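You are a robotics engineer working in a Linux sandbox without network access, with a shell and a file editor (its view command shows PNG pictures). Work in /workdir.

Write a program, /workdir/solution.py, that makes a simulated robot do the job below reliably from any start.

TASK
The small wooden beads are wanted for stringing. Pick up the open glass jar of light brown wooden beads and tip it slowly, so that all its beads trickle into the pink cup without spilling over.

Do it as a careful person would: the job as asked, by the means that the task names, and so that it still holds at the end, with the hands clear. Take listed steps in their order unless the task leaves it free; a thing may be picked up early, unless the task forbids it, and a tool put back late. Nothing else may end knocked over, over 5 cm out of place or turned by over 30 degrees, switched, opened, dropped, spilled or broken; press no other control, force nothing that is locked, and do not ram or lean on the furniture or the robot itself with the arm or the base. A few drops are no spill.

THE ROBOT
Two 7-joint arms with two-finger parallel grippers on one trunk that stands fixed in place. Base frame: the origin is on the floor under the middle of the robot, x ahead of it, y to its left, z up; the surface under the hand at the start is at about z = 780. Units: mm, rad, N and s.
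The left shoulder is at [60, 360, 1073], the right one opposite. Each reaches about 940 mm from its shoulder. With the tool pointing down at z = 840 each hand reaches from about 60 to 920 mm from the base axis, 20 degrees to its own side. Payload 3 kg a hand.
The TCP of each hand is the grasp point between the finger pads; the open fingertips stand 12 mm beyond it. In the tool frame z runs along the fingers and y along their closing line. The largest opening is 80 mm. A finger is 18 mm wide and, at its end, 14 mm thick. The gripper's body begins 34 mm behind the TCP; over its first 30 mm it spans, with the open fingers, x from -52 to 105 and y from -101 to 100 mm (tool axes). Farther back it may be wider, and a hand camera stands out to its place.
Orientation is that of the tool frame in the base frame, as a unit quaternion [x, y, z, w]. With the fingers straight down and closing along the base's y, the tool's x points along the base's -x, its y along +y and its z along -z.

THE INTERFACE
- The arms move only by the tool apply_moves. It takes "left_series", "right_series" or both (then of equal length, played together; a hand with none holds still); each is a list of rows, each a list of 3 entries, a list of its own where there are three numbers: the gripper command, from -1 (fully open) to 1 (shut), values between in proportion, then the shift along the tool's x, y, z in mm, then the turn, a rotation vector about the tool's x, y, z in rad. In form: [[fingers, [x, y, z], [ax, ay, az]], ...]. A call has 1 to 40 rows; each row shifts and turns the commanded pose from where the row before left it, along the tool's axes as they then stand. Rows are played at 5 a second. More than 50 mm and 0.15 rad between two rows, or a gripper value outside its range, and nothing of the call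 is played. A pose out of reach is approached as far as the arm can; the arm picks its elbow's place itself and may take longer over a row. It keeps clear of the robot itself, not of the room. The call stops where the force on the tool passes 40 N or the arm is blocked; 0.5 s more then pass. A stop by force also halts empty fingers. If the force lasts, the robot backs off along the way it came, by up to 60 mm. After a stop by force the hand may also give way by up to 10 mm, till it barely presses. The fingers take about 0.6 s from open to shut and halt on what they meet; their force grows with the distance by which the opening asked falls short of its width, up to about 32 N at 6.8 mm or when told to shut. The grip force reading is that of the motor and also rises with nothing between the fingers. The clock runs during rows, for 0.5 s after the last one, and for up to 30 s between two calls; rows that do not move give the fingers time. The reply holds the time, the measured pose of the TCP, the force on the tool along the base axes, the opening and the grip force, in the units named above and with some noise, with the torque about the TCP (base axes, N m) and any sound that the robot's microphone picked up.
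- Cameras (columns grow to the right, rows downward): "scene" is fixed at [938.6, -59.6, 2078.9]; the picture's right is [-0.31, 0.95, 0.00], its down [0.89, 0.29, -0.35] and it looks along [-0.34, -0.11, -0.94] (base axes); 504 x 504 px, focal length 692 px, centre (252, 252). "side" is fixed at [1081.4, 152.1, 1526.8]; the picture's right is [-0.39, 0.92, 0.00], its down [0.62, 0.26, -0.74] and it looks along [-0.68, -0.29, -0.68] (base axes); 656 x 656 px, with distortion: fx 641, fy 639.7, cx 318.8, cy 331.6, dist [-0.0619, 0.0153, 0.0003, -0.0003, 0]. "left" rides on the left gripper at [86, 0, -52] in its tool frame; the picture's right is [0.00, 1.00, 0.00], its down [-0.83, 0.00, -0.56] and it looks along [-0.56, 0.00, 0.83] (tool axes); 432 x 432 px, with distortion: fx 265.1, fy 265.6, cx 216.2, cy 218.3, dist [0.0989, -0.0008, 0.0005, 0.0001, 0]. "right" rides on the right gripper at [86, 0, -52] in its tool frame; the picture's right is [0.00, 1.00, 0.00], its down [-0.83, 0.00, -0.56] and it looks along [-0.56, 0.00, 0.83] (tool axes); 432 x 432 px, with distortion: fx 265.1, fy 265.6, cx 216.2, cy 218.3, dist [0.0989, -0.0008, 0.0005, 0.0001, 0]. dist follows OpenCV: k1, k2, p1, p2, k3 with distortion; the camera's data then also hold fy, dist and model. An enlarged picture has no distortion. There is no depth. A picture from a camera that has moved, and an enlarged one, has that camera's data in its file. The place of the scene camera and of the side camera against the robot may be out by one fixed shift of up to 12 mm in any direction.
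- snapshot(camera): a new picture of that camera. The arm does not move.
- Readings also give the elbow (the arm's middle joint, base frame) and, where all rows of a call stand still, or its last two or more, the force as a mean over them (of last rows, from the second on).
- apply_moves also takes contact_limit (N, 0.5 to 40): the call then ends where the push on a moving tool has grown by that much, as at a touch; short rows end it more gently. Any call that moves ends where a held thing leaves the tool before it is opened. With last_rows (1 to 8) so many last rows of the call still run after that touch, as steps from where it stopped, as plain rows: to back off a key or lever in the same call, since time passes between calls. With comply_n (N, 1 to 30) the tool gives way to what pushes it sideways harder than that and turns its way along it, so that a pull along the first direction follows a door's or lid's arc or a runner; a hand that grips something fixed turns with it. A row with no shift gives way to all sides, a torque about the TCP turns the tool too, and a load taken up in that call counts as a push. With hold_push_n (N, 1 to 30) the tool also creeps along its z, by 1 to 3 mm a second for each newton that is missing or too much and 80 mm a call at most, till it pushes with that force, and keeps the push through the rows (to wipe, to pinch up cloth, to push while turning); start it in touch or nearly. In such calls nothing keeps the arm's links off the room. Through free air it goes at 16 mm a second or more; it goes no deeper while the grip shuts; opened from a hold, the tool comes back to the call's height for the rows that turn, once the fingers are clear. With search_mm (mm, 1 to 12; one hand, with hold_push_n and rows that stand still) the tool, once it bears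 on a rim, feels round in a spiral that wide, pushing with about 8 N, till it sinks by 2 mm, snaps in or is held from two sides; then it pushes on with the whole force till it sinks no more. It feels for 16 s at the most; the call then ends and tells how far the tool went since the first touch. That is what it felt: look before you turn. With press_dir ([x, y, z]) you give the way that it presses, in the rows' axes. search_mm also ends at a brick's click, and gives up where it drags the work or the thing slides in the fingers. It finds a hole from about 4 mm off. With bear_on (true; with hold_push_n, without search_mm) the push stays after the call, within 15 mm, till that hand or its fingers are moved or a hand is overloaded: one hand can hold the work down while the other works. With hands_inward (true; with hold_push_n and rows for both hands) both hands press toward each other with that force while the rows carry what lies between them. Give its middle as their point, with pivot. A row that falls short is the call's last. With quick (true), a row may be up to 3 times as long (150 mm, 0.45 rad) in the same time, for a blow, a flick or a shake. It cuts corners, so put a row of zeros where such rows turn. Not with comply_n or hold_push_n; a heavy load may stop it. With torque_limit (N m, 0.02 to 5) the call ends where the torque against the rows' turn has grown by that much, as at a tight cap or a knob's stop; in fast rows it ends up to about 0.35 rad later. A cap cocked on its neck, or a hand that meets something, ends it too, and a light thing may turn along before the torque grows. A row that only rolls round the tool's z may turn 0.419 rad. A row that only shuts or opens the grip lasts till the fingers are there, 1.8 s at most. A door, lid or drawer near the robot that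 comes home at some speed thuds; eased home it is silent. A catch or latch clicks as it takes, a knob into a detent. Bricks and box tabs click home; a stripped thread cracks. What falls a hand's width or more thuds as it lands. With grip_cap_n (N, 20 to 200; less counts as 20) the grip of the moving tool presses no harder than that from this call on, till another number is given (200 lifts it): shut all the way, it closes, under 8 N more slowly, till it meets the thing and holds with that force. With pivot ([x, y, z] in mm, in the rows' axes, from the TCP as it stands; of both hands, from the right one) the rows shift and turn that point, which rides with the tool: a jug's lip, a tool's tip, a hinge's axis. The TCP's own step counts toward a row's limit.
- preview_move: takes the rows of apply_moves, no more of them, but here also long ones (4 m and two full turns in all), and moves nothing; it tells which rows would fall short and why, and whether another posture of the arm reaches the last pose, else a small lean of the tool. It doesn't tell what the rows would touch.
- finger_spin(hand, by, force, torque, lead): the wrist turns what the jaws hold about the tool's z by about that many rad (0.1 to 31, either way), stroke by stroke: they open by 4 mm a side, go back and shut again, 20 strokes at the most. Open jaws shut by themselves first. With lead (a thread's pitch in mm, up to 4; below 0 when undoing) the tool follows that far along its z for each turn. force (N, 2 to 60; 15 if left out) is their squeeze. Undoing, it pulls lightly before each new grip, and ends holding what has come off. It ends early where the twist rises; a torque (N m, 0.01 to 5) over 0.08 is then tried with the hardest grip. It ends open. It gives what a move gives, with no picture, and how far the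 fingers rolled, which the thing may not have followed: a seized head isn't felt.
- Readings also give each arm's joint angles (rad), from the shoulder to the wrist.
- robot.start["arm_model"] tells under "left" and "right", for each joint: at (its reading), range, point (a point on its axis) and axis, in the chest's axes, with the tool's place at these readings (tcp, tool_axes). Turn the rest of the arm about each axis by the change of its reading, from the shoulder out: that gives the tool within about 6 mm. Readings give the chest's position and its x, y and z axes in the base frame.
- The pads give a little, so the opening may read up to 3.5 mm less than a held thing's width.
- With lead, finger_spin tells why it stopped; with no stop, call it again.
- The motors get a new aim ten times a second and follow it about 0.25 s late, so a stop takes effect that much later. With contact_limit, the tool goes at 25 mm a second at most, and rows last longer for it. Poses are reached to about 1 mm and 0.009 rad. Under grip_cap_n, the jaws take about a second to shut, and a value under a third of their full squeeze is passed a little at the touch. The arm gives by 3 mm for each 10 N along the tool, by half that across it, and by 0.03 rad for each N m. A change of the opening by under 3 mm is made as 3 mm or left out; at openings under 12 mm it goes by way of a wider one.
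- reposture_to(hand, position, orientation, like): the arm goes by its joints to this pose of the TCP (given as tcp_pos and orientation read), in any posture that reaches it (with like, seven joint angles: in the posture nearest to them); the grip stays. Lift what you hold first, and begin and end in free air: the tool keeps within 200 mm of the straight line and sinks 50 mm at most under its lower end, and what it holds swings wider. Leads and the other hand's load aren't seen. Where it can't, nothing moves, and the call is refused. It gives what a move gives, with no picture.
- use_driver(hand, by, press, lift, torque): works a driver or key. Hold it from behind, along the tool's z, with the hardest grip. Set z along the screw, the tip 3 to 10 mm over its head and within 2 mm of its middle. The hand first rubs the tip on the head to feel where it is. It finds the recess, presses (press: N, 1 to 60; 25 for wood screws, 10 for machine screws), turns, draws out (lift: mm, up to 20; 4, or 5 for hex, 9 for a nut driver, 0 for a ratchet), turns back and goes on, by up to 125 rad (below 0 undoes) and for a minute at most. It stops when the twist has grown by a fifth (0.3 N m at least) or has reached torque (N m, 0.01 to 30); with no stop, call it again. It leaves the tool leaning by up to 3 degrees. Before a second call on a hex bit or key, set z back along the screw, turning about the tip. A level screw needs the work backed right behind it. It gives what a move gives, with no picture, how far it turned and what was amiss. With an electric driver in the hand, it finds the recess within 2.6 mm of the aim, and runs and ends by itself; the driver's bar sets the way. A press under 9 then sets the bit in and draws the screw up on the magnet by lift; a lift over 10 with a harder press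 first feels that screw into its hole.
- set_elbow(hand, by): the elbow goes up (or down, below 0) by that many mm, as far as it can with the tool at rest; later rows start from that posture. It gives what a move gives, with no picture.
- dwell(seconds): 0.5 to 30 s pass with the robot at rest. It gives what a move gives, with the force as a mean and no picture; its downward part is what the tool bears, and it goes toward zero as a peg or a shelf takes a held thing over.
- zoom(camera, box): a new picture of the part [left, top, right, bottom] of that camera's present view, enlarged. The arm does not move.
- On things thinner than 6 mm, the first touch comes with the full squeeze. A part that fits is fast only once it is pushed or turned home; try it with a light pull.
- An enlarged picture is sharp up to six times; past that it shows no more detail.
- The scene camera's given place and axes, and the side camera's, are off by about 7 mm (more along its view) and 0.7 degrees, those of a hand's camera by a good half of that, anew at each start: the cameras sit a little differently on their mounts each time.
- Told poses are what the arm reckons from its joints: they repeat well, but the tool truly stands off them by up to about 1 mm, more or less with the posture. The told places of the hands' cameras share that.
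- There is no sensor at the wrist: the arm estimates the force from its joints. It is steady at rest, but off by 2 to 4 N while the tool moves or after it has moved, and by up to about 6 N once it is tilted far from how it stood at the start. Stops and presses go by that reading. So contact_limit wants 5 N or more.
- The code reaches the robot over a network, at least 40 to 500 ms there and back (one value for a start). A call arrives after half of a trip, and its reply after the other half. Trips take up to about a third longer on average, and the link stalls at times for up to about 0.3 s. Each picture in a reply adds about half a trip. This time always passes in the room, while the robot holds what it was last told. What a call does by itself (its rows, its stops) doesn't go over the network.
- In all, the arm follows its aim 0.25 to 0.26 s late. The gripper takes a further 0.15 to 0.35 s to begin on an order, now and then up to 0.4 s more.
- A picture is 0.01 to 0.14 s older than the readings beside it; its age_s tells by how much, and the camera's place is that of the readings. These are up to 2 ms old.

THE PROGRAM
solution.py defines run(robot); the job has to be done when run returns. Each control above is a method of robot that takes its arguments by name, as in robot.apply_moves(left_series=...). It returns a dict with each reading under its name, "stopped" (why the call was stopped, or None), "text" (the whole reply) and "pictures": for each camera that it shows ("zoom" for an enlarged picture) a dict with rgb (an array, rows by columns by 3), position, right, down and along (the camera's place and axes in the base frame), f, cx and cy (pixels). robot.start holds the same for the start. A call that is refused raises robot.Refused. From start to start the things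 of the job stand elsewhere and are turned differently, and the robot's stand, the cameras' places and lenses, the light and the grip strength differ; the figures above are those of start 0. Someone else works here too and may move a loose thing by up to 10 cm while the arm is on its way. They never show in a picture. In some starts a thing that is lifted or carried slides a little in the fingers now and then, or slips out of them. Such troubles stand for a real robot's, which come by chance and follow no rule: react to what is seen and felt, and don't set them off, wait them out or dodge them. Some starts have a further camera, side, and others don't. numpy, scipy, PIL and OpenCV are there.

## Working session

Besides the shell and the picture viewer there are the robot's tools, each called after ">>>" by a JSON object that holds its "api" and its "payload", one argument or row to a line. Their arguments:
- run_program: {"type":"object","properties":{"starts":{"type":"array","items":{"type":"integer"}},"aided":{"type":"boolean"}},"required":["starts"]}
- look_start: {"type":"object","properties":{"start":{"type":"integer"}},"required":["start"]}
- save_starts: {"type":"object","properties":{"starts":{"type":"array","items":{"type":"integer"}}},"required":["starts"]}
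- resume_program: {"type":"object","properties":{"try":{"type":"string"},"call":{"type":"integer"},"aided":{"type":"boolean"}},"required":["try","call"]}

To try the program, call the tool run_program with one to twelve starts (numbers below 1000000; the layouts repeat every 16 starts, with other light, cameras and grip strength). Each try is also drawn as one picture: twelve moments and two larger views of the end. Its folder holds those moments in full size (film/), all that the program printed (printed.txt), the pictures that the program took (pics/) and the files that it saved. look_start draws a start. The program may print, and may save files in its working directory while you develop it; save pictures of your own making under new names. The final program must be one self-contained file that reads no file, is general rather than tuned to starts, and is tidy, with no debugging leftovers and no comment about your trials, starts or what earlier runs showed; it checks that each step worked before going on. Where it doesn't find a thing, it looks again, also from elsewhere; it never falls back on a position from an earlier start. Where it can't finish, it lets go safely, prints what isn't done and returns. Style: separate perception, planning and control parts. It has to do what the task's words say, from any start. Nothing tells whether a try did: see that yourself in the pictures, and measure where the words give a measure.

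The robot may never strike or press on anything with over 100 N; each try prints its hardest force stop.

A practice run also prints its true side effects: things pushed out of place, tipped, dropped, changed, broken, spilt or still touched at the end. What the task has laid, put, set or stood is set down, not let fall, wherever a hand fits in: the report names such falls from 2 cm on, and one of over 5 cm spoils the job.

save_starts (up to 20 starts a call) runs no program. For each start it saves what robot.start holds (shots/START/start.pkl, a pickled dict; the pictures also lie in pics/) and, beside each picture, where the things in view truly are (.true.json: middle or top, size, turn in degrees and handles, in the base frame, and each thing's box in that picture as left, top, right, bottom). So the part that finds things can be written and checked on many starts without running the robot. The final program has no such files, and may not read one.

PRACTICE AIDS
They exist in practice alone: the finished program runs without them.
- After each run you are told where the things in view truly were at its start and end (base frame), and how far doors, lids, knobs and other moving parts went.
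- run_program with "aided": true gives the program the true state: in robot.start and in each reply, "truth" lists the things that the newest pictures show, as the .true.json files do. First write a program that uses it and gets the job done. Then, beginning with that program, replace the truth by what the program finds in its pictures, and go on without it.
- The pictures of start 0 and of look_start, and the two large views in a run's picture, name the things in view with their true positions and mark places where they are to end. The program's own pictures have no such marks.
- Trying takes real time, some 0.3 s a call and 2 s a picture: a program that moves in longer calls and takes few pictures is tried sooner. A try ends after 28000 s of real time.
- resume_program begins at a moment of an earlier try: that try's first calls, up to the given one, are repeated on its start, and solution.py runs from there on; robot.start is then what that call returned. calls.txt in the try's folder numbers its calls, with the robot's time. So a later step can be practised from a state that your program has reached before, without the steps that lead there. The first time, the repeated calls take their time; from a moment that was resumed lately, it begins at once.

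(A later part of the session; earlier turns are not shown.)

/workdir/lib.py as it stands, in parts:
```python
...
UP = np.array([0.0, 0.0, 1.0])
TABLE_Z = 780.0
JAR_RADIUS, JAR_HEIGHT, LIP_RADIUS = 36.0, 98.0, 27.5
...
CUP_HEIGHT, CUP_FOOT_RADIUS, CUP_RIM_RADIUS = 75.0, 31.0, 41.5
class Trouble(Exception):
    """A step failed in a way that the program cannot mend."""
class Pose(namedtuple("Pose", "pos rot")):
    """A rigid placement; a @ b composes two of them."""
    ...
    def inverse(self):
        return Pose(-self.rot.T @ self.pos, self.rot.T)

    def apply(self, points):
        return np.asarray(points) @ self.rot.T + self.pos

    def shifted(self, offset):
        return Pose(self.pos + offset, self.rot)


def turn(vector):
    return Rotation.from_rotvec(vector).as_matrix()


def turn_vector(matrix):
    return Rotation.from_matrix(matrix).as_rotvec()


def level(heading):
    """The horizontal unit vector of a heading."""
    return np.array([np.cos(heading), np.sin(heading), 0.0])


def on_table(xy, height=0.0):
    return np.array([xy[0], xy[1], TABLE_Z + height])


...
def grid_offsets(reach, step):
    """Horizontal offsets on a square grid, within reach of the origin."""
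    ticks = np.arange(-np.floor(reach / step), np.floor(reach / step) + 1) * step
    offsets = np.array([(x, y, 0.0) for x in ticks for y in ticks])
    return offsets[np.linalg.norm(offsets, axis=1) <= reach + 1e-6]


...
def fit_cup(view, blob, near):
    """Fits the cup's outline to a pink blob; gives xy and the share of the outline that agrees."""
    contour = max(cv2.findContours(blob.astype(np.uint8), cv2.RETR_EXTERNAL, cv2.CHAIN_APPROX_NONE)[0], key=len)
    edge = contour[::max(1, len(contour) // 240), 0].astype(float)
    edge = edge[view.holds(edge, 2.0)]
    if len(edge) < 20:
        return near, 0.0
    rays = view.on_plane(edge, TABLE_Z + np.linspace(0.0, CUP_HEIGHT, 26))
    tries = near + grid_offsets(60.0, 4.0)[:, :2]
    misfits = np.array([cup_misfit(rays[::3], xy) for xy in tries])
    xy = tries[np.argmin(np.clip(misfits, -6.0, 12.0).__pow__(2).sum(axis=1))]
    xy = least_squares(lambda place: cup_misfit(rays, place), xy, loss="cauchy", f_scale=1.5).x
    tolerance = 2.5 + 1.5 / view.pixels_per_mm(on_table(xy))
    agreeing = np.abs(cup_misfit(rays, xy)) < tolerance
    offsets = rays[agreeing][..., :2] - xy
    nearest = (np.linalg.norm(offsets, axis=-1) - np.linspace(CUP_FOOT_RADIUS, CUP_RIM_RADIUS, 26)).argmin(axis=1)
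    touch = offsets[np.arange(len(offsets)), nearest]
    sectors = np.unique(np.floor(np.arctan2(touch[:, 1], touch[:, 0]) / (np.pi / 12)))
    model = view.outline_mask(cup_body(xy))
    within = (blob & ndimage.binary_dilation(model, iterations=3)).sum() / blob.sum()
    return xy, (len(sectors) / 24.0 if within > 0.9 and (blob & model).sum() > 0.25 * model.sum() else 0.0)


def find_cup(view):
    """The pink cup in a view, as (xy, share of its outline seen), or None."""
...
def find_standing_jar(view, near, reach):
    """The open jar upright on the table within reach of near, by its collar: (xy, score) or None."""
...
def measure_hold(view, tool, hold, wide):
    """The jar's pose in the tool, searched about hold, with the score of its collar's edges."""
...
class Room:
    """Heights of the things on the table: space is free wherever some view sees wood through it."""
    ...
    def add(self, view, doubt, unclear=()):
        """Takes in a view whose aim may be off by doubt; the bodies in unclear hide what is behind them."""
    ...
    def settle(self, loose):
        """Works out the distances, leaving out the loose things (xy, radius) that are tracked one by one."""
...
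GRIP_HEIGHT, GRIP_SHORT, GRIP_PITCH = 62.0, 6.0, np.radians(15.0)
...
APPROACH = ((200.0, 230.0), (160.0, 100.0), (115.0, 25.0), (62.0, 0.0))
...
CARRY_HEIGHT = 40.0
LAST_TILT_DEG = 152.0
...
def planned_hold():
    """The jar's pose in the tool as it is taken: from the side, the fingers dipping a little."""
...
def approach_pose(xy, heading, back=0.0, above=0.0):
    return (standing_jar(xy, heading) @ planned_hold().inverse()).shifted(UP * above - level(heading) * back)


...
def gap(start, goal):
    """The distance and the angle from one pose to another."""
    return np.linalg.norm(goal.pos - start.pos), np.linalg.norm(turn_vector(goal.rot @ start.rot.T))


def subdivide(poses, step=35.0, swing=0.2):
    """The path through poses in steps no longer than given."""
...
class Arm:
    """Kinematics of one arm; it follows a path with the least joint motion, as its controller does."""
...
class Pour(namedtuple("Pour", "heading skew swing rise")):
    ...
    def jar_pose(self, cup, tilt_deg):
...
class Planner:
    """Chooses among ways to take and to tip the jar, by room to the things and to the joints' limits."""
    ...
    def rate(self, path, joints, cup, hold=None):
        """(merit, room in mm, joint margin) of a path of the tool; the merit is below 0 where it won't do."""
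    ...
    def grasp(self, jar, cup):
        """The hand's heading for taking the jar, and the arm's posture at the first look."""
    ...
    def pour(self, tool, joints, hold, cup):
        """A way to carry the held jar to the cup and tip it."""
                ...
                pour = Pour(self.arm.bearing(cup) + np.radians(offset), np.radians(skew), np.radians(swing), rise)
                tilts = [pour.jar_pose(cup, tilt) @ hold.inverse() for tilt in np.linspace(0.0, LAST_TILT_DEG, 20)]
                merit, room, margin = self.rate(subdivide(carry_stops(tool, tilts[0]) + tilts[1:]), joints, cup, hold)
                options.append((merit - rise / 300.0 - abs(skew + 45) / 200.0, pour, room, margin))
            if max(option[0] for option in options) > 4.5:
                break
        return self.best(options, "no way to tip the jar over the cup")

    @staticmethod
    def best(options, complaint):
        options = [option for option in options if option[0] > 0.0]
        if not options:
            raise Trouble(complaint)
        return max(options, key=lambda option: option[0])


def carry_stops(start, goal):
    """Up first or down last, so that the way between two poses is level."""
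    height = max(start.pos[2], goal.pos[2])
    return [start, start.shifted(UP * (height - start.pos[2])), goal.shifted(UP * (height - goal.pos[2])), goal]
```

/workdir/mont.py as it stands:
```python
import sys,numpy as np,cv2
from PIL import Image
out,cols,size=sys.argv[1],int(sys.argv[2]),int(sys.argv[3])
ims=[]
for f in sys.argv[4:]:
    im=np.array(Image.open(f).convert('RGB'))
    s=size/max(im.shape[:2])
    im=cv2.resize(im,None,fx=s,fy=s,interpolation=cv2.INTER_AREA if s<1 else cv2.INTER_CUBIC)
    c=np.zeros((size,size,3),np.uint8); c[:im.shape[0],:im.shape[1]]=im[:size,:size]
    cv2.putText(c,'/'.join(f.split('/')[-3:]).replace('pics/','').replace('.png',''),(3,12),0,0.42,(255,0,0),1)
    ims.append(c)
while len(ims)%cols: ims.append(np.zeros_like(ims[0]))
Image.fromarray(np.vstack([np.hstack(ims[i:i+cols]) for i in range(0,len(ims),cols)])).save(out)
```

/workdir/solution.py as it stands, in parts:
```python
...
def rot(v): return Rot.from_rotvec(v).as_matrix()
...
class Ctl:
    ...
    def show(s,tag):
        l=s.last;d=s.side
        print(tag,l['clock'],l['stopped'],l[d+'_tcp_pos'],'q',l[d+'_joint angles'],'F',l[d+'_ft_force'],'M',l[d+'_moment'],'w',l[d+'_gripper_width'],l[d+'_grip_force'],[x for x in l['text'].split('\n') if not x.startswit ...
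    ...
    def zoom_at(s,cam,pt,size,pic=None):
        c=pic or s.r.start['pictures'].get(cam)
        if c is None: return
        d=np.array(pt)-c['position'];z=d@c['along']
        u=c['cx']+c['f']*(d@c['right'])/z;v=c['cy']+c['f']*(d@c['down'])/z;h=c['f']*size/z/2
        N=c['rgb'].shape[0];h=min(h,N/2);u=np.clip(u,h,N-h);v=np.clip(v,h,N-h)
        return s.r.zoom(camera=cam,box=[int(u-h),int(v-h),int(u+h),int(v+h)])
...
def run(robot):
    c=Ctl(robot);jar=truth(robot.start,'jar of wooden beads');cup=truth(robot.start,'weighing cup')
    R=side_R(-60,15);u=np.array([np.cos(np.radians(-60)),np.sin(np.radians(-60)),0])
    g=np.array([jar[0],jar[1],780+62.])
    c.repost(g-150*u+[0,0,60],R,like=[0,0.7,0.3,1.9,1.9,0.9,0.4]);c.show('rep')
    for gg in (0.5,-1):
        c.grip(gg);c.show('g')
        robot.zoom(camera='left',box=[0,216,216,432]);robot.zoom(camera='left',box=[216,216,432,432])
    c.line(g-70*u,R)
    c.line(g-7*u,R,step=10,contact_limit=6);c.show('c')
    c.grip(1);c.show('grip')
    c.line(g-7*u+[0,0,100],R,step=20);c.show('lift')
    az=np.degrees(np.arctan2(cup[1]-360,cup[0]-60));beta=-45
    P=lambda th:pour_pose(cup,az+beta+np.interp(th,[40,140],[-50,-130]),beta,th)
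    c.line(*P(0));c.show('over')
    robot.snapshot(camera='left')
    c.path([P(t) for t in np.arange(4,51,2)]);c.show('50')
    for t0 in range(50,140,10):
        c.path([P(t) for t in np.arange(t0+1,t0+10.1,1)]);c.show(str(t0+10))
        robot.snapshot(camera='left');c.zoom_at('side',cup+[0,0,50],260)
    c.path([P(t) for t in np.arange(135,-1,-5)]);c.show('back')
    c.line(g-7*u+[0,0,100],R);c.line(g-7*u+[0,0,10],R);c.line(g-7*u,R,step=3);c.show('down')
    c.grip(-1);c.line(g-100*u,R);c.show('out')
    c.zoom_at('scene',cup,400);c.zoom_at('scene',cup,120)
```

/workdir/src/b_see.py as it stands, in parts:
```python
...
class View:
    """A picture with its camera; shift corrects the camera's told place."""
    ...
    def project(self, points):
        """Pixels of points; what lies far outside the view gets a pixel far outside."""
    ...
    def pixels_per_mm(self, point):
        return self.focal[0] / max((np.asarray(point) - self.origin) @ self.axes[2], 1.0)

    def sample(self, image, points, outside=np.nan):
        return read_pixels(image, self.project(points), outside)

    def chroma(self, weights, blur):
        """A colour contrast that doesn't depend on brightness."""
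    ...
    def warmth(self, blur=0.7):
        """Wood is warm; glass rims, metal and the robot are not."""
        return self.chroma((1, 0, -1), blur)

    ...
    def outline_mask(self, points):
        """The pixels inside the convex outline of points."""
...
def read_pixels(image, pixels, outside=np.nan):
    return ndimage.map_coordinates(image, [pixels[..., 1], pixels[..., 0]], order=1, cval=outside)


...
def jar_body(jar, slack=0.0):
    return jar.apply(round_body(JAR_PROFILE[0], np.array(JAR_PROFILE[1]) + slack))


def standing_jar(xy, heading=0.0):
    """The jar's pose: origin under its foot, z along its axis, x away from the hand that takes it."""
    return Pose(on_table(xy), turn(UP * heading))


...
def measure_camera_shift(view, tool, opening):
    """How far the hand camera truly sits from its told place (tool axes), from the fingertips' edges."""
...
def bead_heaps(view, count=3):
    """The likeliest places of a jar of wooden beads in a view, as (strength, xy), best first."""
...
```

View /workdir/runs/004_start9/film.png

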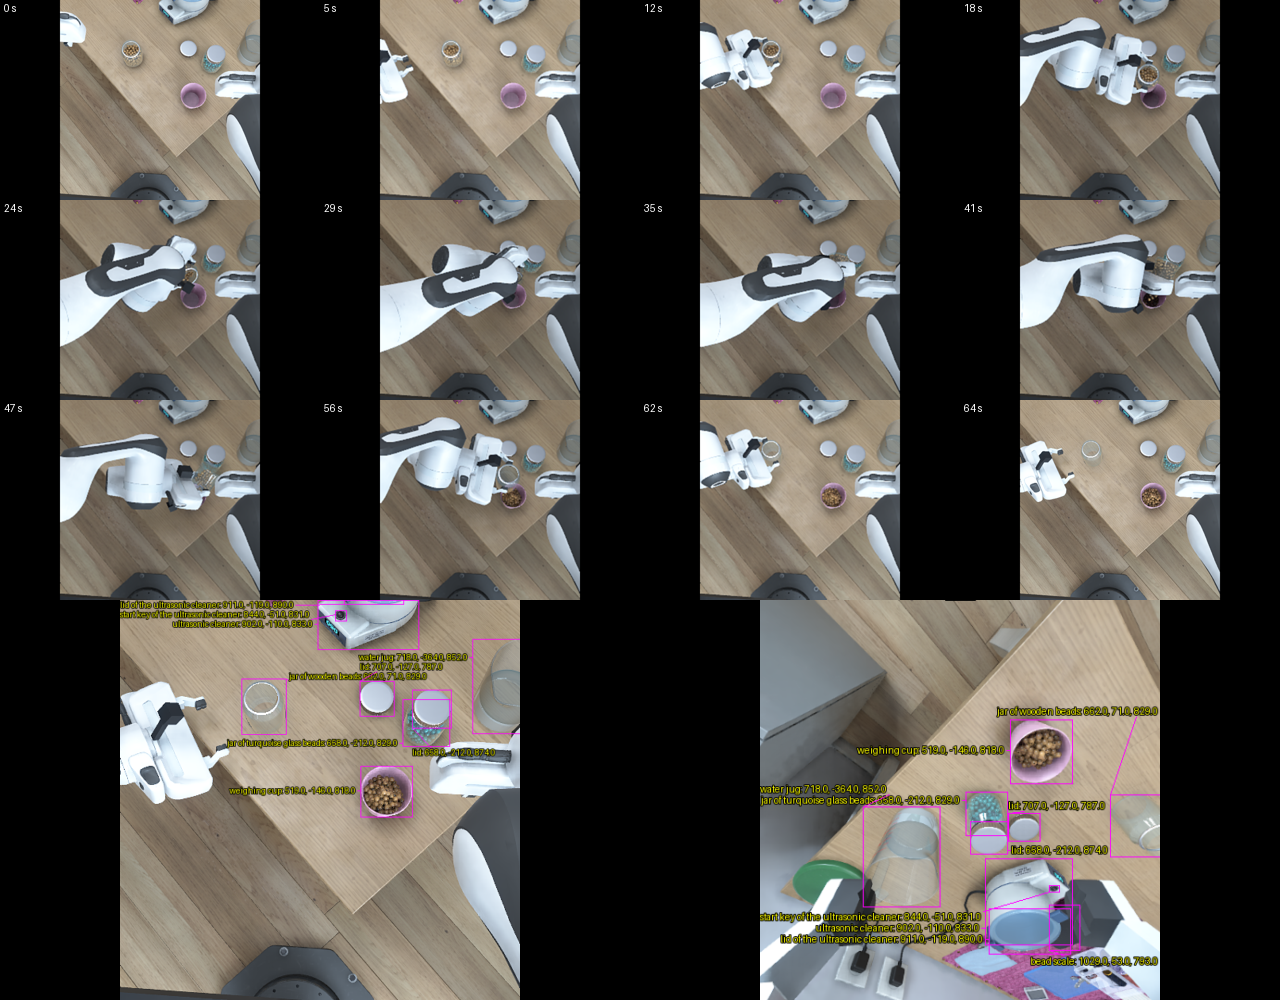

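```bash
cd /workdir && cat runs/004_start9/printed.txt | cut -c1-400 | head -30; python mont.py view/m1.png 4 400 runs/004_start9/pics/0{16,20,24,27,31,34,38,41,45,48}_left.png runs/004_start9/pics/05{8,9}_zoom.png
```

```text
rep 3.4 None [586.5, 201.0, 901.5] q [-0.208, 0.319, 0.262, 2.402, 1.97, 1.033, 0.377] F [2.4, -1.1, 0.4] M [0.08, 0.02, -0.18] w 79.9 0.1 []
g 5.2 None [586.5, 201.0, 901.6] q [-0.208, 0.319, 0.262, 2.402, 1.97, 1.033, 0.377] F [2.5, -1.0, 0.4] M [0.09, 0.02, -0.18] w 20.5 0.0 []
g 7.6 None [586.5, 201.0, 901.7] q [-0.208, 0.319, 0.262, 2.402, 1.97, 1.033, 0.377] F [2.5, -1.1, 0.4] M [0.08, 0.02, -0.19] w 79.7 0.0 []
c 12.4 None [658.1, 77.0, 841.6] q [-0.016, 0.67, 0.326, 2.016, 2.152, 0.853, 0.279] F [1.8, 2.0, 1.4] M [0.04, 0.19, -0.45] w 79.7 0.0 []
grip 14.3 None [658.2, 77.1, 841.7] q [-0.016, 0.67, 0.326, 2.016, 2.15, 0.853, 0.279] F [1.0, 1.9, 1.3] M [0.03, 0.16, -0.37] w 71.0 43.2 []
lift 16.1 None [658.4, 76.5, 941.9] q [-0.037, 0.433, 0.37, 2.093, 2.098, 0.777, 0.473] F [1.5, 1.6, -2.4] M [0.0, 0.04, -0.27] w 71.0 42.6 []
over 18.3 None [556.8, -111.0, 938.1] q [0.157, 0.599, 0.454, 1.899, 1.562, 0.92, 0.698] F [2.2, -1.6, -0.1] M [0.24, -0.02, -0.31] w 70.7 42.9 []
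50 23.9 None [574.1, -109.6, 909.2] q [0.403, 0.546, 0.363, 1.899, 1.332, 0.337, 0.34] F [-0.6, 3.3, -2.7] M [-0.23, 0.07, -0.14] w 70.7 43.1 []
60 26.5 None [578.9, -117.8, 904.3] q [0.445, 0.571, 0.333, 1.871, 1.203, 0.309, 0.265] F [0.4, -0.3, -0.9] M [0.1, 0.1, -0.08] w 70.7 43.0 []
70 29.3 None [579.0, -127.4, 904.2] q [0.45, 0.592, 0.361, 1.855, 1.182, 0.241, 0.068] F [0.1, 2.3, -0.7] M [-0.01, 0.12, -0.05] w 70.7 43.3 []
80 32.3 None [576.6, -135.2, 905.8] q [0.417, 0.609, 0.429, 1.848, 1.203, 0.171, -0.183] F [0.8, 0.5, -0.7] M [0.05, 0.11, -0.09] w 70.7 43.1 []
90 35.1 None [574.0, -144.0, 906.0] q [0.346, 0.651, 0.545, 1.826, 1.279, 0.091, -0.506] F [0.1, 0.5, -2.4] M [-0.11, 0.07, 0.03] w 70.7 42.9 []
100 38.0 None [566.2, -149.8, 910.6] q [0.194, 0.716, 0.744, 1.798, 1.504, 0.038, -1.033] F [2.3, -1.2, -2.1] M [0.1, 0.29, -0.18] w 70.7 43.4 []
110 40.8 None [559.1, -155.0, 913.0] q [0.15, 0.737, 0.784, 1.766, 1.819, 0.094, -1.581] F [1.4, 1.7, -0.9] M [0.06, 0.24, -0.13] w 70.7 42.9 []
120 43.7 None [550.7, -155.7, 915.3] q [0.122, 0.71, 0.763, 1.815, 1.897, 0.25, -1.854] F [2.1, 1.1, 0.1] M [0.19, 0.22, -0.27] w 70.7 42.3 []
130 46.5 None [541.3, -156.3, 918.3] q [0.075, 0.702, 0.757, 1.871, 1.901, 0.435, -2.059] F [2.9, 0.5, 0.3] M [0.21, 0.2, -0.39] w 70.7 42.4 []
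140 49.4 None [534.8, -153.5, 917.6] q [0.028, 0.726, 0.747, 1.902, 1.81, 0.621, -2.203] F [1.5, -0.6, 1.2] M [0.33, 0.16, -0.19] w 70.7 43.2 []
back 56.0 None [555.6, -111.4, 940.3] q [0.119, 0.606, 0.497, 1.901, 1.538, 0.906, 0.703] F [2.4, -1.4, 0.1] M [0.26, 0.01, -0.29] w 70.7 42.9 []
down 60.8 None [658.5, 77.5, 842.0] q [-0.065, 0.681, 0.379, 2.009, 2.126, 0.826, 0.281] F [5.3, 0.2, 0.0] M [0.09, 0.36, -0.58] w 70.7 43.4 []
out 63.8 None [611.2, 158.0, 842.2] q [-0.197, 0.555, 0.339, 2.241, 2.049, 0.967, 0.255] F [2.0, -1.2, 0.9] M [0.1, 0.15, -0.21] w 79.9 0.2 []
```

View /workdir/view/m1.png

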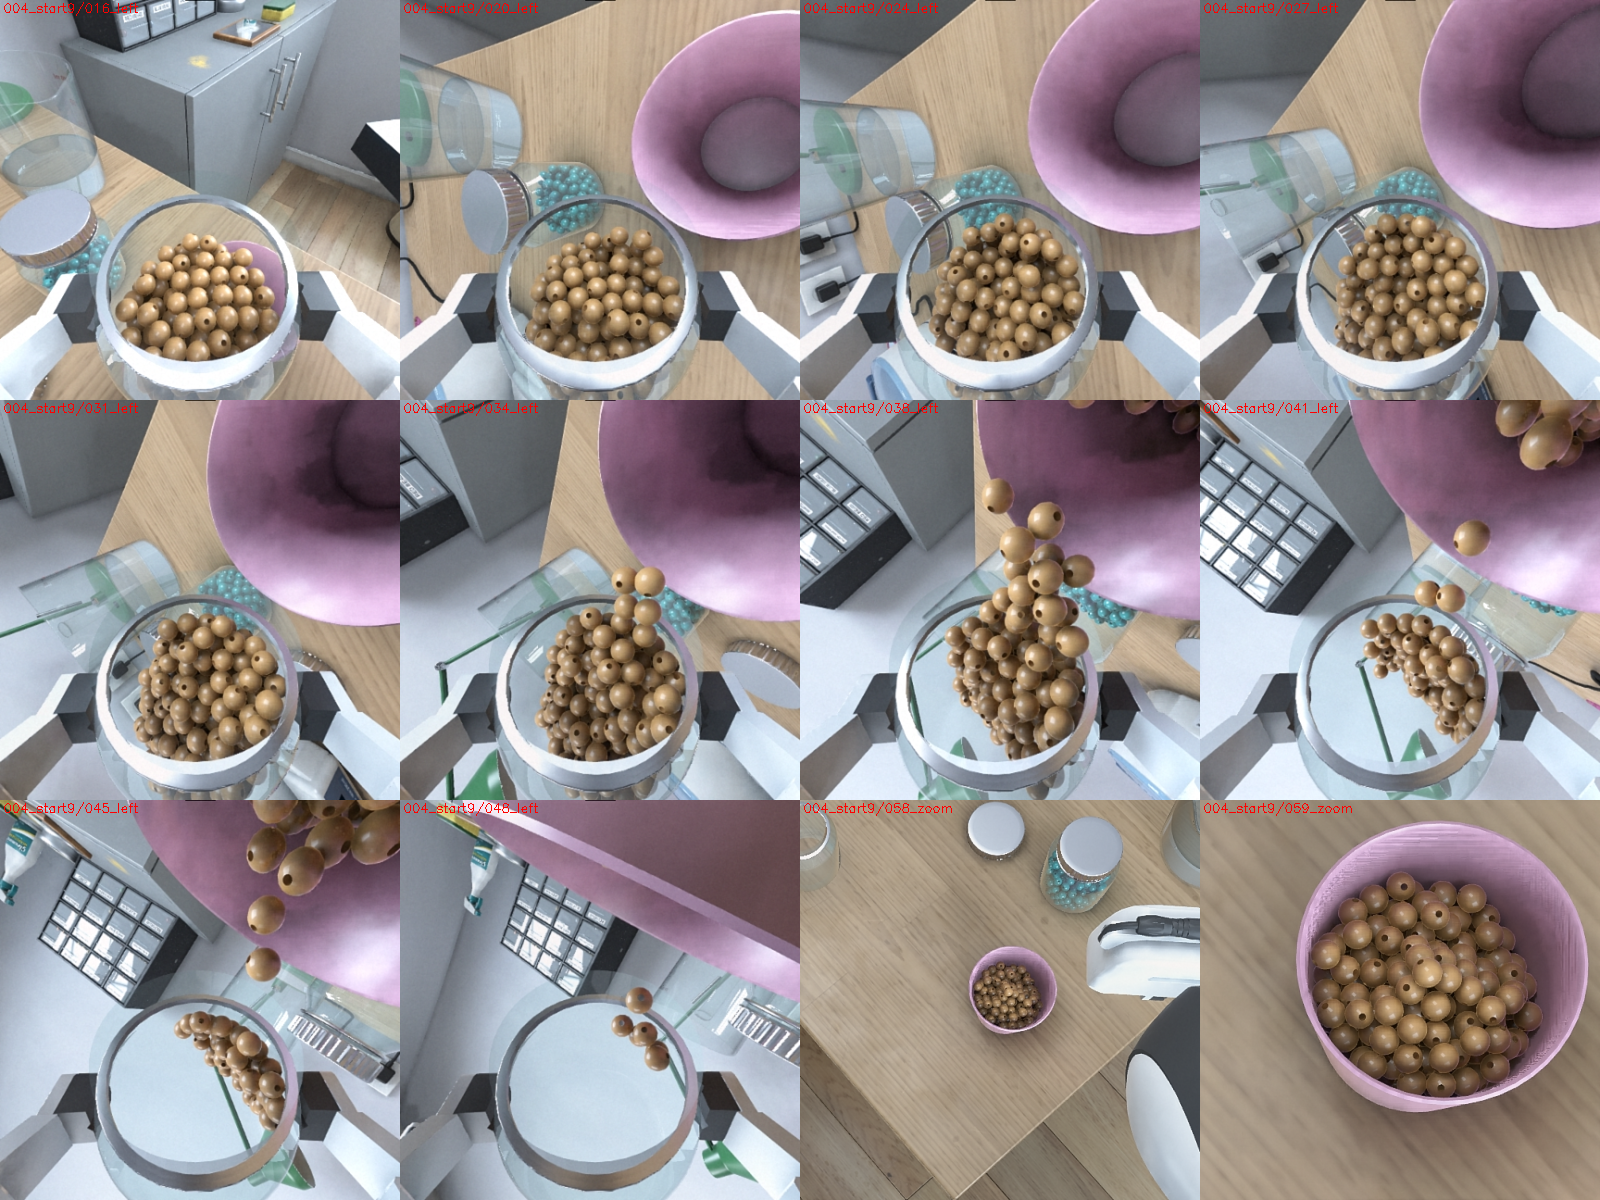

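```bash
cd /workdir && python - <<'EOF'
import re
s=open('src/c_see2.py').read()
s=s.replace("np.argmin(np.clip(misfits, -6.0, 12.0).__pow__(2).sum(axis=1))","np.argmin(np.square(np.clip(misfits, -6.0, 12.0)).sum(axis=1))")
open('src/c_see2.py','w').write(s)
s=open('src/b_see.py').read()
s=s.replace('''    def sample(self, image, points, outside=np.nan):
        return read_pixels(image, self.project(points), outside)

''','')
open('src/b_see.py','w').write(s)
s=open('src/d_ring.py').read()
s+='''

def beads_left(view, jar):
    """The area in mm2 of what looks like beads inside the held jar, seen against the room above the table."""
    inside = view.outline_mask(jar_body(jar, -2.0))
    beads = ndimage.binary_opening((view.warmth(1.0) > 0.13) & inside, iterations=3)
    return beads.sum() / view.pixels_per_mm(jar.apply(UP * JAR_HEIGHT / 2)) ** 2
'''
open('src/d_ring.py','w').write(s)
s=open('src/f_plan.py').read()
s=s.replace('''    @staticmethod
    def best(options, complaint):''','''    def place(self, tool, joints, hold, cup, home, heading):
        """The jar's pose on the table, as near to where it stood as there is room."""
        options = []
        for offset in sorted(grid_offsets(90.0, 22.0), key=np.linalg.norm):
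            for veer in np.radians([0.0, -15.0, 15.0]):
                jar = standing_jar(home + offset[:2], heading + veer)
                down = jar @ hold.inverse()
                stops = carry_stops(tool, down.shifted(UP * CARRY_HEIGHT)) + [down]
                merit, room, margin = self.rate(subdivide(stops), joints, cup, hold)
                options.append((merit and merit * (1.0 - np.linalg.norm(offset) / 200.0 - abs(veer) / 3.0),
                                jar, room, margin))
            if max(option[0] for option in options) > 2.0:
                break
        return self.best(options, "no room to stand the jar back")

    @staticmethod
    def best(options, complaint):''')
open('src/f_plan.py','w').write(s)
EOF
cat > src/g_ctl.py <<'EOF'


# ----------------------------------------------------------------------------------------
# Control
# ----------------------------------------------------------------------------------------

OPEN, SHUT = -1.0, 1.0
TOUCH_N = 7.0
MAX_ROWS = 40


class Hand:
    """One arm with its gripper and its camera."""

    def __init__(self, robot, side):
        self.robot, self.side = robot, side
        self.reading = robot.start
        self.fingers = OPEN
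        self.camera_shifts = []

    @property
    def tool(self):
        return Pose(np.array(self.reading[f"{self.side}_tcp_pos"], float),
                    Rotation.from_quat(self.reading[f"{self.side}_orientation"]).as_matrix())

    @property
    def joints(self):
        return np.array(self.reading[f"{self.side}_joint angles"], float)

    @property
    def opening(self):
        return self.reading[f"{self.side}_gripper_width"]

    def play(self, steps, **limits):
        rows = [[self.fingers, step.pos.tolist(), turn_vector(step.rot).tolist()] for step in steps]
        self.reading = self.robot.apply_moves(**{f"{self.side}_series": rows}, **limits)
        return self.reading["stopped"]

    def follow(self, stops, step=25.0, swing=0.08, **limits):
        """Moves through stops, a row at least for each; tells whether the last one was reached."""
        path = subdivide([self.tool, *stops], step, swing)[1:]
        for part in np.array_split(np.arange(len(path)), int(np.ceil(len(path) / MAX_ROWS))):
            poses = [self.tool, *(path[index] for index in part)]
            if self.play([a.inverse() @ b for a, b in zip(poses, poses[1:])], **limits) or not self.is_at(poses[-1]):
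                return False
        return True

    def is_at(self, pose):
        distance, angle = gap(self.tool, pose)
        return distance < 4.0 and angle < 0.04

    def reposture(self, goal, like):
        self.reading = self.robot.reposture_to(hand=self.side, position=goal.pos.tolist(), like=like.tolist(),
                                               orientation=Rotation.from_matrix(goal.rot).as_quat().tolist())
        return self.is_at(goal)

    def set_fingers(self, command):
        self.fingers = command
        self.play([Pose(np.zeros(3), np.eye(3))] * 4)

    def dwell(self, seconds):
        self.reading = self.robot.dwell(seconds=seconds)

    def calibrate(self, picture):
        """Adds a measure of the camera's true place, from a picture of the open fingers."""
        shift, score = measure_camera_shift(View(picture), self.tool, self.opening)
        if score > 0.55:
            self.camera_shifts.append(shift)

    def camera_shift(self):
        return self.tool.rot @ np.median(self.camera_shifts or [np.zeros(3)], axis=0)


class Cameras:
    """Takes pictures and turns them into views."""

    def __init__(self, robot, hands):
        self.robot = robot
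        self.hands = {hand.side: hand for hand in hands}
        self.fixed = [name for name in ("scene", "side") if name in robot.start["pictures"]]

    def view(self, camera, picture):
        return View(picture, self.hands[camera].camera_shift()) if camera in self.hands else View(picture)

    def look(self, camera, calibrate=False):
        picture = self.robot.snapshot(camera=camera)["pictures"][camera]
        if calibrate:
            self.hands[camera].calibrate(picture)
        return self.view(camera, picture)

    def close_up(self, camera, view, point, span):
        """An enlarged view, span mm wide, around a point that the camera's view shows."""
        half = np.clip(span * view.pixels_per_mm(point) / 2, 30.0, view.size.min() / 2)
        middle = np.clip(view.project(point), half, view.size - half)
        box = [int(edge) for edge in (*(middle - half), *(middle + half))]
        return self.view(camera, self.robot.zoom(camera=camera, box=box)["pictures"]["zoom"])
EOF
cat > src/h_job.py <<'EOF'


class Dropped(Trouble):
    """The jar left the fingers."""


class Job:
    """The steps of the job, with what is known of the jar and the cup."""

    WATCH_POSE = Pose(np.array([380.0, -430.0, 1230.0]), turn(UP * np.radians(50.0)) @ np.diag([-1.0, 1.0, -1.0]))
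    CHECK_TILTS_DEG = (30.0, 52.0, 68.0, 80.0, 92.0, 104.0, 116.0, 128.0, 140.0, LAST_TILT_DEG)
    TRICKLE_FROM_DEG = 68.0

    def __init__(self, robot):
        self.robot = robot
        self.hand, self.watcher = Hand(robot, "left"), Hand(robot, "right")
        self.cameras = Cameras(robot, (self.hand, self.watcher))
        self.room = Room()
        self.planner = Planner(Arm(robot.start, "left"), self.room)
        self.jar = self.cup = self.heading = None
        self.hold = None
        self.pour, self.tilt_deg = None, 0.0
        self.emptied = False

    # Looking

    def survey(self):
        """Finds the jar and the cup, and maps what else stands on the table."""
        for hand in (self.hand, self.watcher):
            hand.calibrate(self.robot.start["pictures"][hand.side])
        views = [(name, self.cameras.view(name, picture)) for name, picture in self.robot.start["pictures"].items()]
        if not self.watcher.follow([self.WATCH_POSE], step=40.0, swing=0.13):
            raise Trouble("the right hand did not reach its lookout")
        views.append(("right", self.cameras.look("right", calibrate=True)))
        views += [(name, self.cameras.look(name)) for name in self.cameras.fixed]
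        self.locate_cup()
        self.locate_jar()
        for name, view in views:
            self.map_view(name, view)
        self.room.settle([(self.jar, JAR_RADIUS + 30.0), (self.cup, CUP_RIM_RADIUS + 22.0)])

    def map_view(self, camera, view):
        self.room.add(view, 18.0 if camera in self.cameras.fixed else 8.0)

    def locate_cup(self):
        for camera in ("right", *self.cameras.fixed, "left"):
            found = find_cup(self.cameras.look(camera))
            if found:
                self.cup = found[0]
                return
        raise Trouble("the pink cup was not found")

    def locate_jar(self):
        for camera in (*self.cameras.fixed, "right", "left"):
            view = self.cameras.look(camera)
            for _, heap in bead_heaps(view):
                if np.linalg.norm(heap - self.cup) > CUP_RIM_RADIUS + 15.0:
                    found = find_standing_jar(self.cameras.close_up(camera, view, on_table(heap, 70.0), 220.0), heap, 55.0)
                    if found:
                        self.jar = found[0]
                        return
        raise Trouble("the open jar of wooden beads was not found")

    def track_cup(self, view=None):
        """Measures the cup anew; gives how far it is from where it was thought to be."""
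        found = find_cup(view) if view else None
        if not found or found[1] < 0.4:
            found = find_cup(self.cameras.look("right")) or found
        if not found:
            return 0.0
        moved = np.linalg.norm(found[0] - self.cup)
        self.cup = found[0]
        return moved

    def track_jar(self, view):
        """Measures the standing jar anew; gives how far it is from where it was thought to be, or None."""
        found = find_standing_jar(view, self.jar, 40.0) or find_standing_jar(view, self.jar, 130.0)
        if not found:
            return None
        moved = np.linalg.norm(found[0] - self.jar)
        self.jar = found[0]
        return moved

    def check_grip(self):
        if abs(self.hand.opening - 2 * JAR_RADIUS) > 5.0:
            self.hold = None
            raise Dropped("the jar left the fingers")

    def track_hold(self):
        """Checks that the jar is held and measures how it sits; gives the hand's view."""
        self.check_grip()
        view = self.cameras.look("left")
        self.hold, score = measure_hold(view, self.hand.tool, self.hold, False)
        return view

    # Moving

    def go(self, stops, complaint, **options):
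        if not self.hand.follow(stops, **options):
            if self.hold is not None:
                self.check_grip()
            raise Trouble(complaint)

    def take_jar(self):
        for _ in range(6):
            if self.approach() and self.grip():
                return
            self.withdraw()
            self.locate_cup()
            self.locate_jar()
        raise Trouble("the jar could not be taken")

    def approach(self):
        """Brings the open fingers round the jar, looking on the way; fails if something has moved."""
        _, self.heading, posture, _, _ = self.planner.grasp(self.jar, self.cup)
        if not self.hand.reposture(approach_pose(self.jar, self.heading, *APPROACH[0]), posture):
            raise Trouble("the left hand did not reach the jar's side")
        for index, stop in enumerate((*APPROACH[1:], (0.0, 0.0))):
            view = self.cameras.look("left", calibrate=index < 2)
            moved = self.track_jar(view)
            if moved is None or moved > (45.0 if index == 0 else 15.0) or self.track_cup() > 20.0:
                return False
            limits = {"step": 8.0, "contact_limit": TOUCH_N} if stop == (0.0, 0.0) else {}
            if not self.hand.follow([approach_pose(self.jar, self.heading, *stop)], **limits):
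                return False
        return True

    def grip(self):
        moved = self.track_jar(self.cameras.look("left"))
        if moved is None or moved > 6.0:
            return False
        self.hand.set_fingers(SHUT)
        self.hold = planned_hold()
        self.track_hold()
        self.go([self.hand.tool.shifted(UP * CARRY_HEIGHT)], "the jar could not be lifted", step=10.0)
        self.track_hold()
        return True

    def withdraw(self):
        """Opens the fingers and draws the hand back and up, clear of the jar."""
        if self.hand.fingers != OPEN:
            self.hand.set_fingers(OPEN)
        tool = self.hand.tool
        top = TABLE_Z + GRIP_HEIGHT + APPROACH[0][1]
        if tool.pos[2] < top - 10.0:
            back = tool.shifted(-level(self.heading) * 65.0 + UP * 5.0)
            self.go([back, back.shifted(-level(self.heading) * 60.0 + UP * (top - back.pos[2]))],
                    "the left hand could not draw back")

    def pour_pose(self, tilt_deg):
        return self.pour.jar_pose(self.cup, tilt_deg) @ self.hold.inverse()

    def carry_to_cup(self):
        self.track_cup()
        _, self.pour, _, _ = self.planner.pour(self.hand.tool, self.hand.joints, self.hold, self.cup)
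        self.go(carry_stops(self.hand.tool, self.pour_pose(0.0))[1:], "the jar could not be carried to the cup",
                step=20.0)

    def tilt_to(self, goal_deg, rate_deg):
        count = int(np.ceil(abs(goal_deg - self.tilt_deg) / rate_deg))
        tilts = np.linspace(self.tilt_deg, goal_deg, count + 1)
        self.go([self.pour_pose(tilt) for tilt in tilts], "the jar could not be tipped", swing=0.12)
        self.tilt_deg = goal_deg

    def tip(self):
        for tilt_deg in self.CHECK_TILTS_DEG:
            view = self.track_hold()
            self.track_cup(view)
            self.tilt_to(tilt_deg, 2.0 if tilt_deg <= self.TRICKLE_FROM_DEG else 0.8)
        self.hand.dwell(1.5)
        view = self.track_hold()
        self.emptied = beads_left(view, self.hand.tool @ self.hold) < 20.0

    def stand_back(self):
        self.tilt_to(0.0, 3.5)
        self.track_hold()
        _, jar, _, _ = self.planner.place(self.hand.tool, self.hand.joints, self.hold, self.cup, self.jar, self.heading)
        self.go(carry_stops(self.hand.tool, (jar @ self.hold.inverse()).shifted(UP * CARRY_HEIGHT))[1:],
                "the jar could not be carried back", step=20.0)
        self.track_hold()
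        down = jar @ self.hold.inverse()
        self.go([down.shifted(UP * 8.0)], "the jar could not be lowered", step=10.0)
        self.hand.follow([down.shifted(-UP * 4.0)], step=1.5, contact_limit=TOUCH_N)
        self.hold = None
        self.withdraw()


def run(robot):
    job = Job(robot)
    job.survey()
    job.take_jar()
    job.carry_to_cup()
    job.tip()
    job.stand_back()
    job.cameras.look("left")
    job.cameras.look("right")
EOF
cat > z_dev.py <<'EOF'


# ---- development hooks ----
import json as _json, time as _time, traceback as _tb
np.set_printoptions(precision=1, suppress=True, linewidth=200)
_state = {"truth": {}, "n": 0, "log": []}
_JAR, _CUP = "jar of wooden beads", "weighing cup"


class _Spy:
    def __init__(s, robot):
        s._r = robot; s.start = robot.start; s.Refused = robot.Refused
        s._truth(robot.start)

    def _truth(s, r):
        for o in r.get("truth", []) or []:
            old = _state["truth"].get(o["name"])
            if old and o["name"] not in (_JAR, "lid") and np.linalg.norm(np.array(old["centre"]) - o["centre"]) > 2:
                print("   !! moved", o["name"], old["centre"], o["centre"])
            _state["truth"][o["name"]] = o

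    def __getattr__(s, name):
        f = getattr(s._r, name)
        def call(**kw):
            r = f(**kw); _state["n"] += 1
            s._truth(r)
            extra = [x for x in r["text"].split("\n") if x and not x.startswith(("left", "right", "chest", "clock", "truth"))]
            if name in ("snapshot", "zoom"):
                _state["log"].append(dict(n=_state["n"], name=name, camera=kw["camera"], truth=r.get("truth"), **{k: np.asarray(v).tolist() for k, v in _state.get("last", s.start).items() if k.startswith(("left_", "right_"))}))
            else:
                _state["last"] = r
                print(f"#{_state['n']} {name} t={r['clock']} stop={r['stopped']} L={r['left_tcp_pos']} F={r['left_ft_force']} w={r['left_gripper_width']} g={r['left_grip_force']} q={r['left_joint angles']}", str(extra)[:300] if extra else "")
            return r
        return call


def _true(name):
    o = _state["truth"].get(name)
    return None if o is None else np.array(o["centre"])


def _wrap(name, show):
    f = globals()[name]
    def g(*a, **k):
        t = _time.process_time(); r = f(*a, **k)
        print(f"   [{_state['n']}] {name}:", show(r, *a), f"({_time.process_time() - t:.1f}s)")
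        return r
    globals()[name] = g


def _err(xy, name):
    t = _true(name)
    return "" if t is None else f"err {xy - t[:2]}"


def _showhold(r, view, tool, hold, *a):
    jar = tool @ r[0]; rel = r[0] @ planned_hold().inverse(); t = _true(_JAR)
    return f"score {r[1]:.2f} slide {rel.pos} pivot {np.degrees(turn_vector(rel.rot))[1]:.1f} tilt {np.degrees(np.arccos(jar.rot[2,2])):.1f}" + ("" if t is None else f" true tilt {_state['truth'][_JAR].get('tilt')} err(tool) {(jar.apply(UP*49)-t)@tool.rot}")


_wrap("find_cup", lambda r, *a: r and f"{r[0]} share {r[1]:.2f} {_err(r[0], _CUP)}")
_wrap("find_standing_jar", lambda r, v, near, reach: f"reach {reach} " + (f"{r[0]} score {r[1]:.2f} {_err(r[0], _JAR)}" if r else "None"))
_wrap("measure_camera_shift", lambda r, *a: f"{r[0]} score {r[1]:.2f}")
_wrap("measure_hold", _showhold)
_wrap("beads_left", lambda r, *a: f"{r:.0f}")


def _wrapm(cls, name):
    f = getattr(cls, name)
    def g(*a, **k):
        t = _time.process_time(); r = f(*a, **k)
        print(f"   plan {name}:", [np.round(x, 2) if not isinstance(x, Pose) else x.pos for x in r] if isinstance(r, tuple) else r, f"({_time.process_time() - t:.1f}s)")
        return r
    setattr(cls, name, g)


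for _n in ("grasp", "pour", "place"):
    _wrapm(Planner, _n)
_run = run


def run(robot):
    try:
        _run(_Spy(robot))
    except Exception:
        print(_tb.format_exc())
    _json.dump(_state["log"], open("log.json", "w"))
EOF
cat > build.sh <<'EOF'
#!/bin/bash
cd /workdir; cat src/[a-y]_*.py > lib.py
if [ "$1" = dev ]; then cat lib.py z_dev.py > solution.py; elif [ "$1" = final ]; then cp lib.py solution.py; fi
python -c "import ast;ast.parse(open('lib.py').read())"
EOF
./build.sh dev && python -c "import solution"
```

```text
(no output)
```

>>> {"api": "run_program", "payload": {
  "starts": [1,2],
  "aided": true
}}

```text
start 1: the program ran to its end; ended at 28 s after 24 calls; force stops 0; side effects: jar wood is still touched; picture: runs/006_start1/film.png
truly, at the start (base frame, mm): jar of wooden beads middle [782.0, 178.0, 829.0], turned 86.0 degrees; weighing cup middle [666.0, -105.0, 818.0], turned -46.0 degrees; lid middle [658.0, -283.0, 874.0], turned -135.0 degrees; jar of turquoise glass beads middle [658.0, -283.0, 829.0], turned -135.0 degrees; lid middle [707.0, -198.0, 787.0], turned -135.0 degrees; water jug middle [718.0, -435.0, 852.0], turned -45.0 degrees; lid of the ultrasonic cleaner middle [911.0, -190.0, 890.0], turned to -0.0 degrees (shut 0.0, open 102.0); start key of the ultrasonic cleaner middle [844.0, -122.0, 831.0], slid to -0.0 (shut 0.0, open 2.0); ultrasonic cleaner middle [902.0, -181.0, 833.0], turned -135.0 degrees
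truly, at the end (base frame, mm): jar of wooden beads middle [781.0, 180.0, 829.0], turned 83.0 degrees; weighing cup middle [666.0, -105.0, 818.0], turned -46.0 degrees; bead scale tare button middle [929.0, 4.0, 803.0], slid to -0.0 (shut 0.0, open 2.0); start key of the ultrasonic cleaner middle [844.0, -122.0, 831.0], slid to -0.0 (shut 0.0, open 2.0); bead scale middle [1029.0, -17.0, 793.0], turned -135.0 degrees; ultrasonic cleaner middle [902.0, -181.0, 833.0], turned -135.0 degrees; lid of the ultrasonic cleaner middle [911.0, -190.0, 890.0], turned to -0.0 degrees (shut 0.0, open 102.0); lid middle [707.0, -198.0, 787.0], turned -135.0 degrees; spool of purple and white waxed thread middle [1205.0, 130.0, 805.0], turned -135.0 degrees
truly, parts that move: lid of the ultrasonic cleaner turns from 0 (shut) to 102 (open) degrees: -0 at the start, -0 to -0 on the way, -0 at the end; start key of the ultrasonic cleaner slides from 0 (shut) to 2 (open) mm: -0 at the start, -0 to -0 on the way, -0 at the end; bead scale tare button slides from 0 (shut) to 2 (open) mm: -0 at the start, -0 to -0 on the way, -0 at the end
644, -0.016, 1.946, 1.815, 1.131, 0.557] 
   [15] find_standing_jar: reach 40.0 [779.8 181.7] score 0.87 err [-2.2  3.7] (0.1s)
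   [16] find_cup: [ 664.8 -104.9] share 0.96 err [-1.2  0.1] (0.1s)
   !! moved pale pink glass bead [1133.0, 136.0, 791.0] [1134.0, 126.0, 791.0]
   !! moved pale pink glass bead [1134.0, 126.0, 791.0] [1141.0, 126.0, 798.0]
   !! moved pale pink glass bead [1141.0, 126.0, 798.0] [1141.0, 119.0, 791.0]
   !! moved pale pink glass bead [1141.0, 119.0, 791.0] [1148.0, 119.0, 798.0]
   !! moved pale pink glass bead [1148.0, 119.0, 798.0] [1148.0, 112.0, 791.0]
#17 apply_moves t=20.5 stop=None L=[745.4, 240.4, 841.7] F=[1.8, 2.0, 1.3] w=80.0 g=0.1 q=[-0.042, 0.754, 0.024, 1.819, 1.871, 1.063, 0.555] 
   [18] find_standing_jar: reach 40.0 [780.8 180.1] score 0.79 err [-1.2  2.1] (0.1s)
   [19] find_cup: [ 664.8 -104.9] share 0.96 err [-1.2  0.1] (0.1s)
#20 apply_moves t=24.1 stop=None L=[777.4, 184.8, 842.4] F=[2.5, 2.6, -1.4] w=80.0 g=0.1 q=[0.028, 0.827, 0.065, 1.679, 1.911, 0.96, 0.597] 
   [21] find_standing_jar: reach 40.0 [781.9 178.7] score 0.53 err [-0.1  0.7] (0.1s)
#22 apply_moves t=26.1 stop=None L=[777.4, 185.2, 842.4] F=[2.3, 2.2, -1.2] w=71.2 g=24.0 q=[0.028, 0.827, 0.063, 1.679, 1.913, 0.96, 0.597] 
   [23] measure_hold: score 0.39 slide [-0.8  0.   1.9] pivot -0.4 tilt 0.6 true tilt 0 err(tool) [-1.1  0.2 -0.8] (0.0s)
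#24 apply_moves t=27.9 stop=stopped in row 4 (left hand): the held thing left the tool; the commanded pose is now the measured one L=[778.2, 185.4, 881.8] F=[2.2, 2.4, 0.2] w=61.0 g=0.1 q=[0.026, 0.744, 0.068, 1.719, 1.887, 0.942, 0.646] ['stopped in row 4 (left hand): the held thing left the tool; the commanded pose is now the measured one']
Traceback (most recent call last):
  File "solution.py", line 1021, in run
    _run(_Spy(robot))
    ~~~~^^^^^^^^^^^^^
  File "solution.py", line 932, in run
    job.take_jar()
    ~~~~~~~~~~~~^^
  File "solution.py", line 847, in take_jar
    if self.approach() and self.grip():
                           ~~~~~~~~~^^
  File "solution.py", line 876, in grip
    self.go([self.hand.tool.shifted(UP * CARRY_HEIGHT)], "the jar could not be lifted", step=10.0)
    ~~~~~~~^^^^^^^^^^^^^^^^^^^^^^^^^^^^^^^^^^^^^^^^^^^^^^^^^^^^^^^^^^^^^^^^^^^^^^^^^^^^^^^^^^^^^^^
  File "solution.py", line 842, in go
    self.check_grip()
    ~~~~~~~~~~~~~~~^^
  File "solution.py", line 828, in check_grip
    raise Dropped("the jar left the fingers")
<run_path>.Dropped: the jar left the fingers

start 2: the program ran to its end; ended at 92 s after 52 calls; force stops 0; side effects: jar wood tipped; jar wood is still touched; picture: runs/006_start2/film.png
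truly, at the start (base frame, mm): jar of wooden beads middle [776.0, 214.0, 829.0], turned -46.0 degrees; weighing cup middle [506.0, -101.0, 818.0], turned 49.0 degrees; lid middle [693.0, -247.0, 874.0], turned -135.0 degrees; jar of turquoise glass beads middle [693.0, -247.0, 829.0], turned -135.0 degrees; water jug middle [753.0, -400.0, 852.0], turned -45.0 degrees; lid middle [742.0, -163.0, 787.0], turned -135.0 degrees
truly, at the end (base frame, mm): jar of wooden beads middle [574.0, -63.0, 904.0], turned -79.0 degrees; weighing cup middle [506.0, -101.0, 818.0], turned 49.0 degrees; lid middle [693.0, -247.0, 874.0], turned -135.0 degrees; lid middle [742.0, -163.0, 787.0], turned -135.0 degrees; jar of turquoise glass beads middle [693.0, -247.0, 829.0], turned -135.0 degrees; start key of the ultrasonic cleaner middle [879.0, -87.0, 831.0], slid to -0.0 (shut 0.0, open 2.0); water jug middle [753.0, -400.0, 852.0], turned -45.0 degrees; ultrasonic cleaner middle [938.0, -146.0, 833.0], turned -135.0 degrees; lid of the ultrasonic cleaner middle [947.0, -155.0, 890.0], turned to -0.0 degrees (shut 0.0, open 102.0); bead scale tare button middle [964.0, 40.0, 803.0], slid to -0.0 (shut 0.0, open 2.0)
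truly, parts that move: bead scale tare button slides from 0 (shut) to 2 (open) mm: -0 at the start, -0 to -0 on the way, -0 at the end; start key of the ultrasonic cleaner slides from 0 (shut) to 2 (open) mm: -0 at the start, -0 to -0 on the way, -0 at the end; lid of the ultrasonic cleaner turns from 0 (shut) to 102 (open) degrees: -0 at the start, -0 to -0 on the way, -0 at the end
.8] (0.1s)
   [40] find_cup: [ 505.7 -100.9] share 0.58 err [-0.3  0.1] (0.2s)
#41 apply_moves t=68.2 stop=None L=[532.0, -107.6, 916.3] F=[-0.6, 2.1, -4.2] w=69.5 g=21.1 q=[0.452, 0.464, 0.36, 1.969, 2.236, 0.274, -1.93] 
   [42] measure_hold: score 0.53 slide [-1.4  0.   6. ] pivot 8.2 tilt 112.0 true tilt 118 err(tool) [-1.   0.3  2.5] (0.0s)
   [42] find_cup: [ 506.4 -100.7] share 0.62 err [0.4 0.3] (0.1s)
#43 apply_moves t=72.5 stop=None L=[521.9, -103.8, 918.6] F=[-1.1, 0.8, -2.9] w=69.5 g=21.3 q=[0.461, 0.419, 0.269, 2.103, 2.365, 0.628, -2.272] 
   [44] measure_hold: score 0.53 slide [-2.7  0.   8.5] pivot 10.1 tilt 126.1 true tilt 133 err(tool) [-1.8 -0.3  3.4] (0.1s)
   [44] find_cup: [ 507.7 -103.6] share 0.62 err [ 1.7 -2.6] (0.1s)
#45 apply_moves t=77.1 stop=None L=[514.2, -98.9, 918.9] F=[-2.2, 1.9, -2.5] w=69.5 g=21.8 q=[0.4, 0.456, 0.239, 2.173, 2.257, 0.981, -2.431] 
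   [46] measure_hold: score 0.57 slide [-2.6  0.   9.4] pivot 11.5 tilt 139.0 true tilt 147 err(tool) [-1.1 -0.2  4.4] (0.1s)
   [46] find_cup: None (0.1s)
   [47] find_cup: [502.3 -98.8] share 0.79 err [-3.7  2.2] (0.2s)
#48 apply_moves t=82.0 stop=None L=[502.5, -87.0, 917.0] F=[-1.6, 2.6, -2.9] w=69.5 g=21.4 q=[0.333, 0.543, 0.209, 2.173, 2.079, 1.302, -2.548] 
#49 dwell t=84.2 stop=None L=[502.4, -87.1, 917.0] F=[-1.7, 2.6, -2.9] w=69.5 g=21.9 q=[0.333, 0.543, 0.209, 2.173, 2.08, 1.302, -2.548] 
   [50] measure_hold: score 0.31 slide [-3.4  0.   9.9] pivot 12.0 tilt 151.5 true tilt 160 err(tool) [-1.6  0.1  4.6] (0.0s)
   [50] beads_left: 0 (0.0s)
#51 apply_moves t=89.9 stop=None L=[551.1, -83.4, 919.0] F=[-0.7, 1.9, -1.7] w=69.5 g=22.1 q=[0.281, 0.689, 0.63, 1.581, 2.525, -0.41, -1.587] 
#52 apply_moves t=91.8 stop=None L=[562.4, -62.0, 919.6] F=[-1.7, 1.8, -2.0] w=69.5 g=21.3 q=[0.213, 0.782, 0.618, 1.414, 2.864, -0.574, -1.634] 
Traceback (most recent call last):
  File "solution.py", line 1021, in run
    _run(_Spy(robot))
    ~~~~^^^^^^^^^^^^^
  File "solution.py", line 935, in run
    job.stand_back()
    ~~~~~~~~~~~~~~^^
  File "solution.py", line 916, in stand_back
    self.tilt_to(0.0, 3.5)
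    ~~~~~~~~~~~~^^^^^^^^^^
  File "solution.py", line 903, in tilt_to
    self.go([self.pour_pose(tilt) for tilt in tilts], "the jar could not be tipped", swing=0.12)
    ~~~~~~~^^^^^^^^^^^^^^^^^^^^^^^^^^^^^^^^^^^^^^^^^^^^^^^^^^^^^^^^^^^^^^^^^^^^^^^^^^^^^^^^^^^^^
  File "solution.py", line 843, in go
    raise Trouble(complaint)
<run_path>.Trouble: the jar could not be tipped
```

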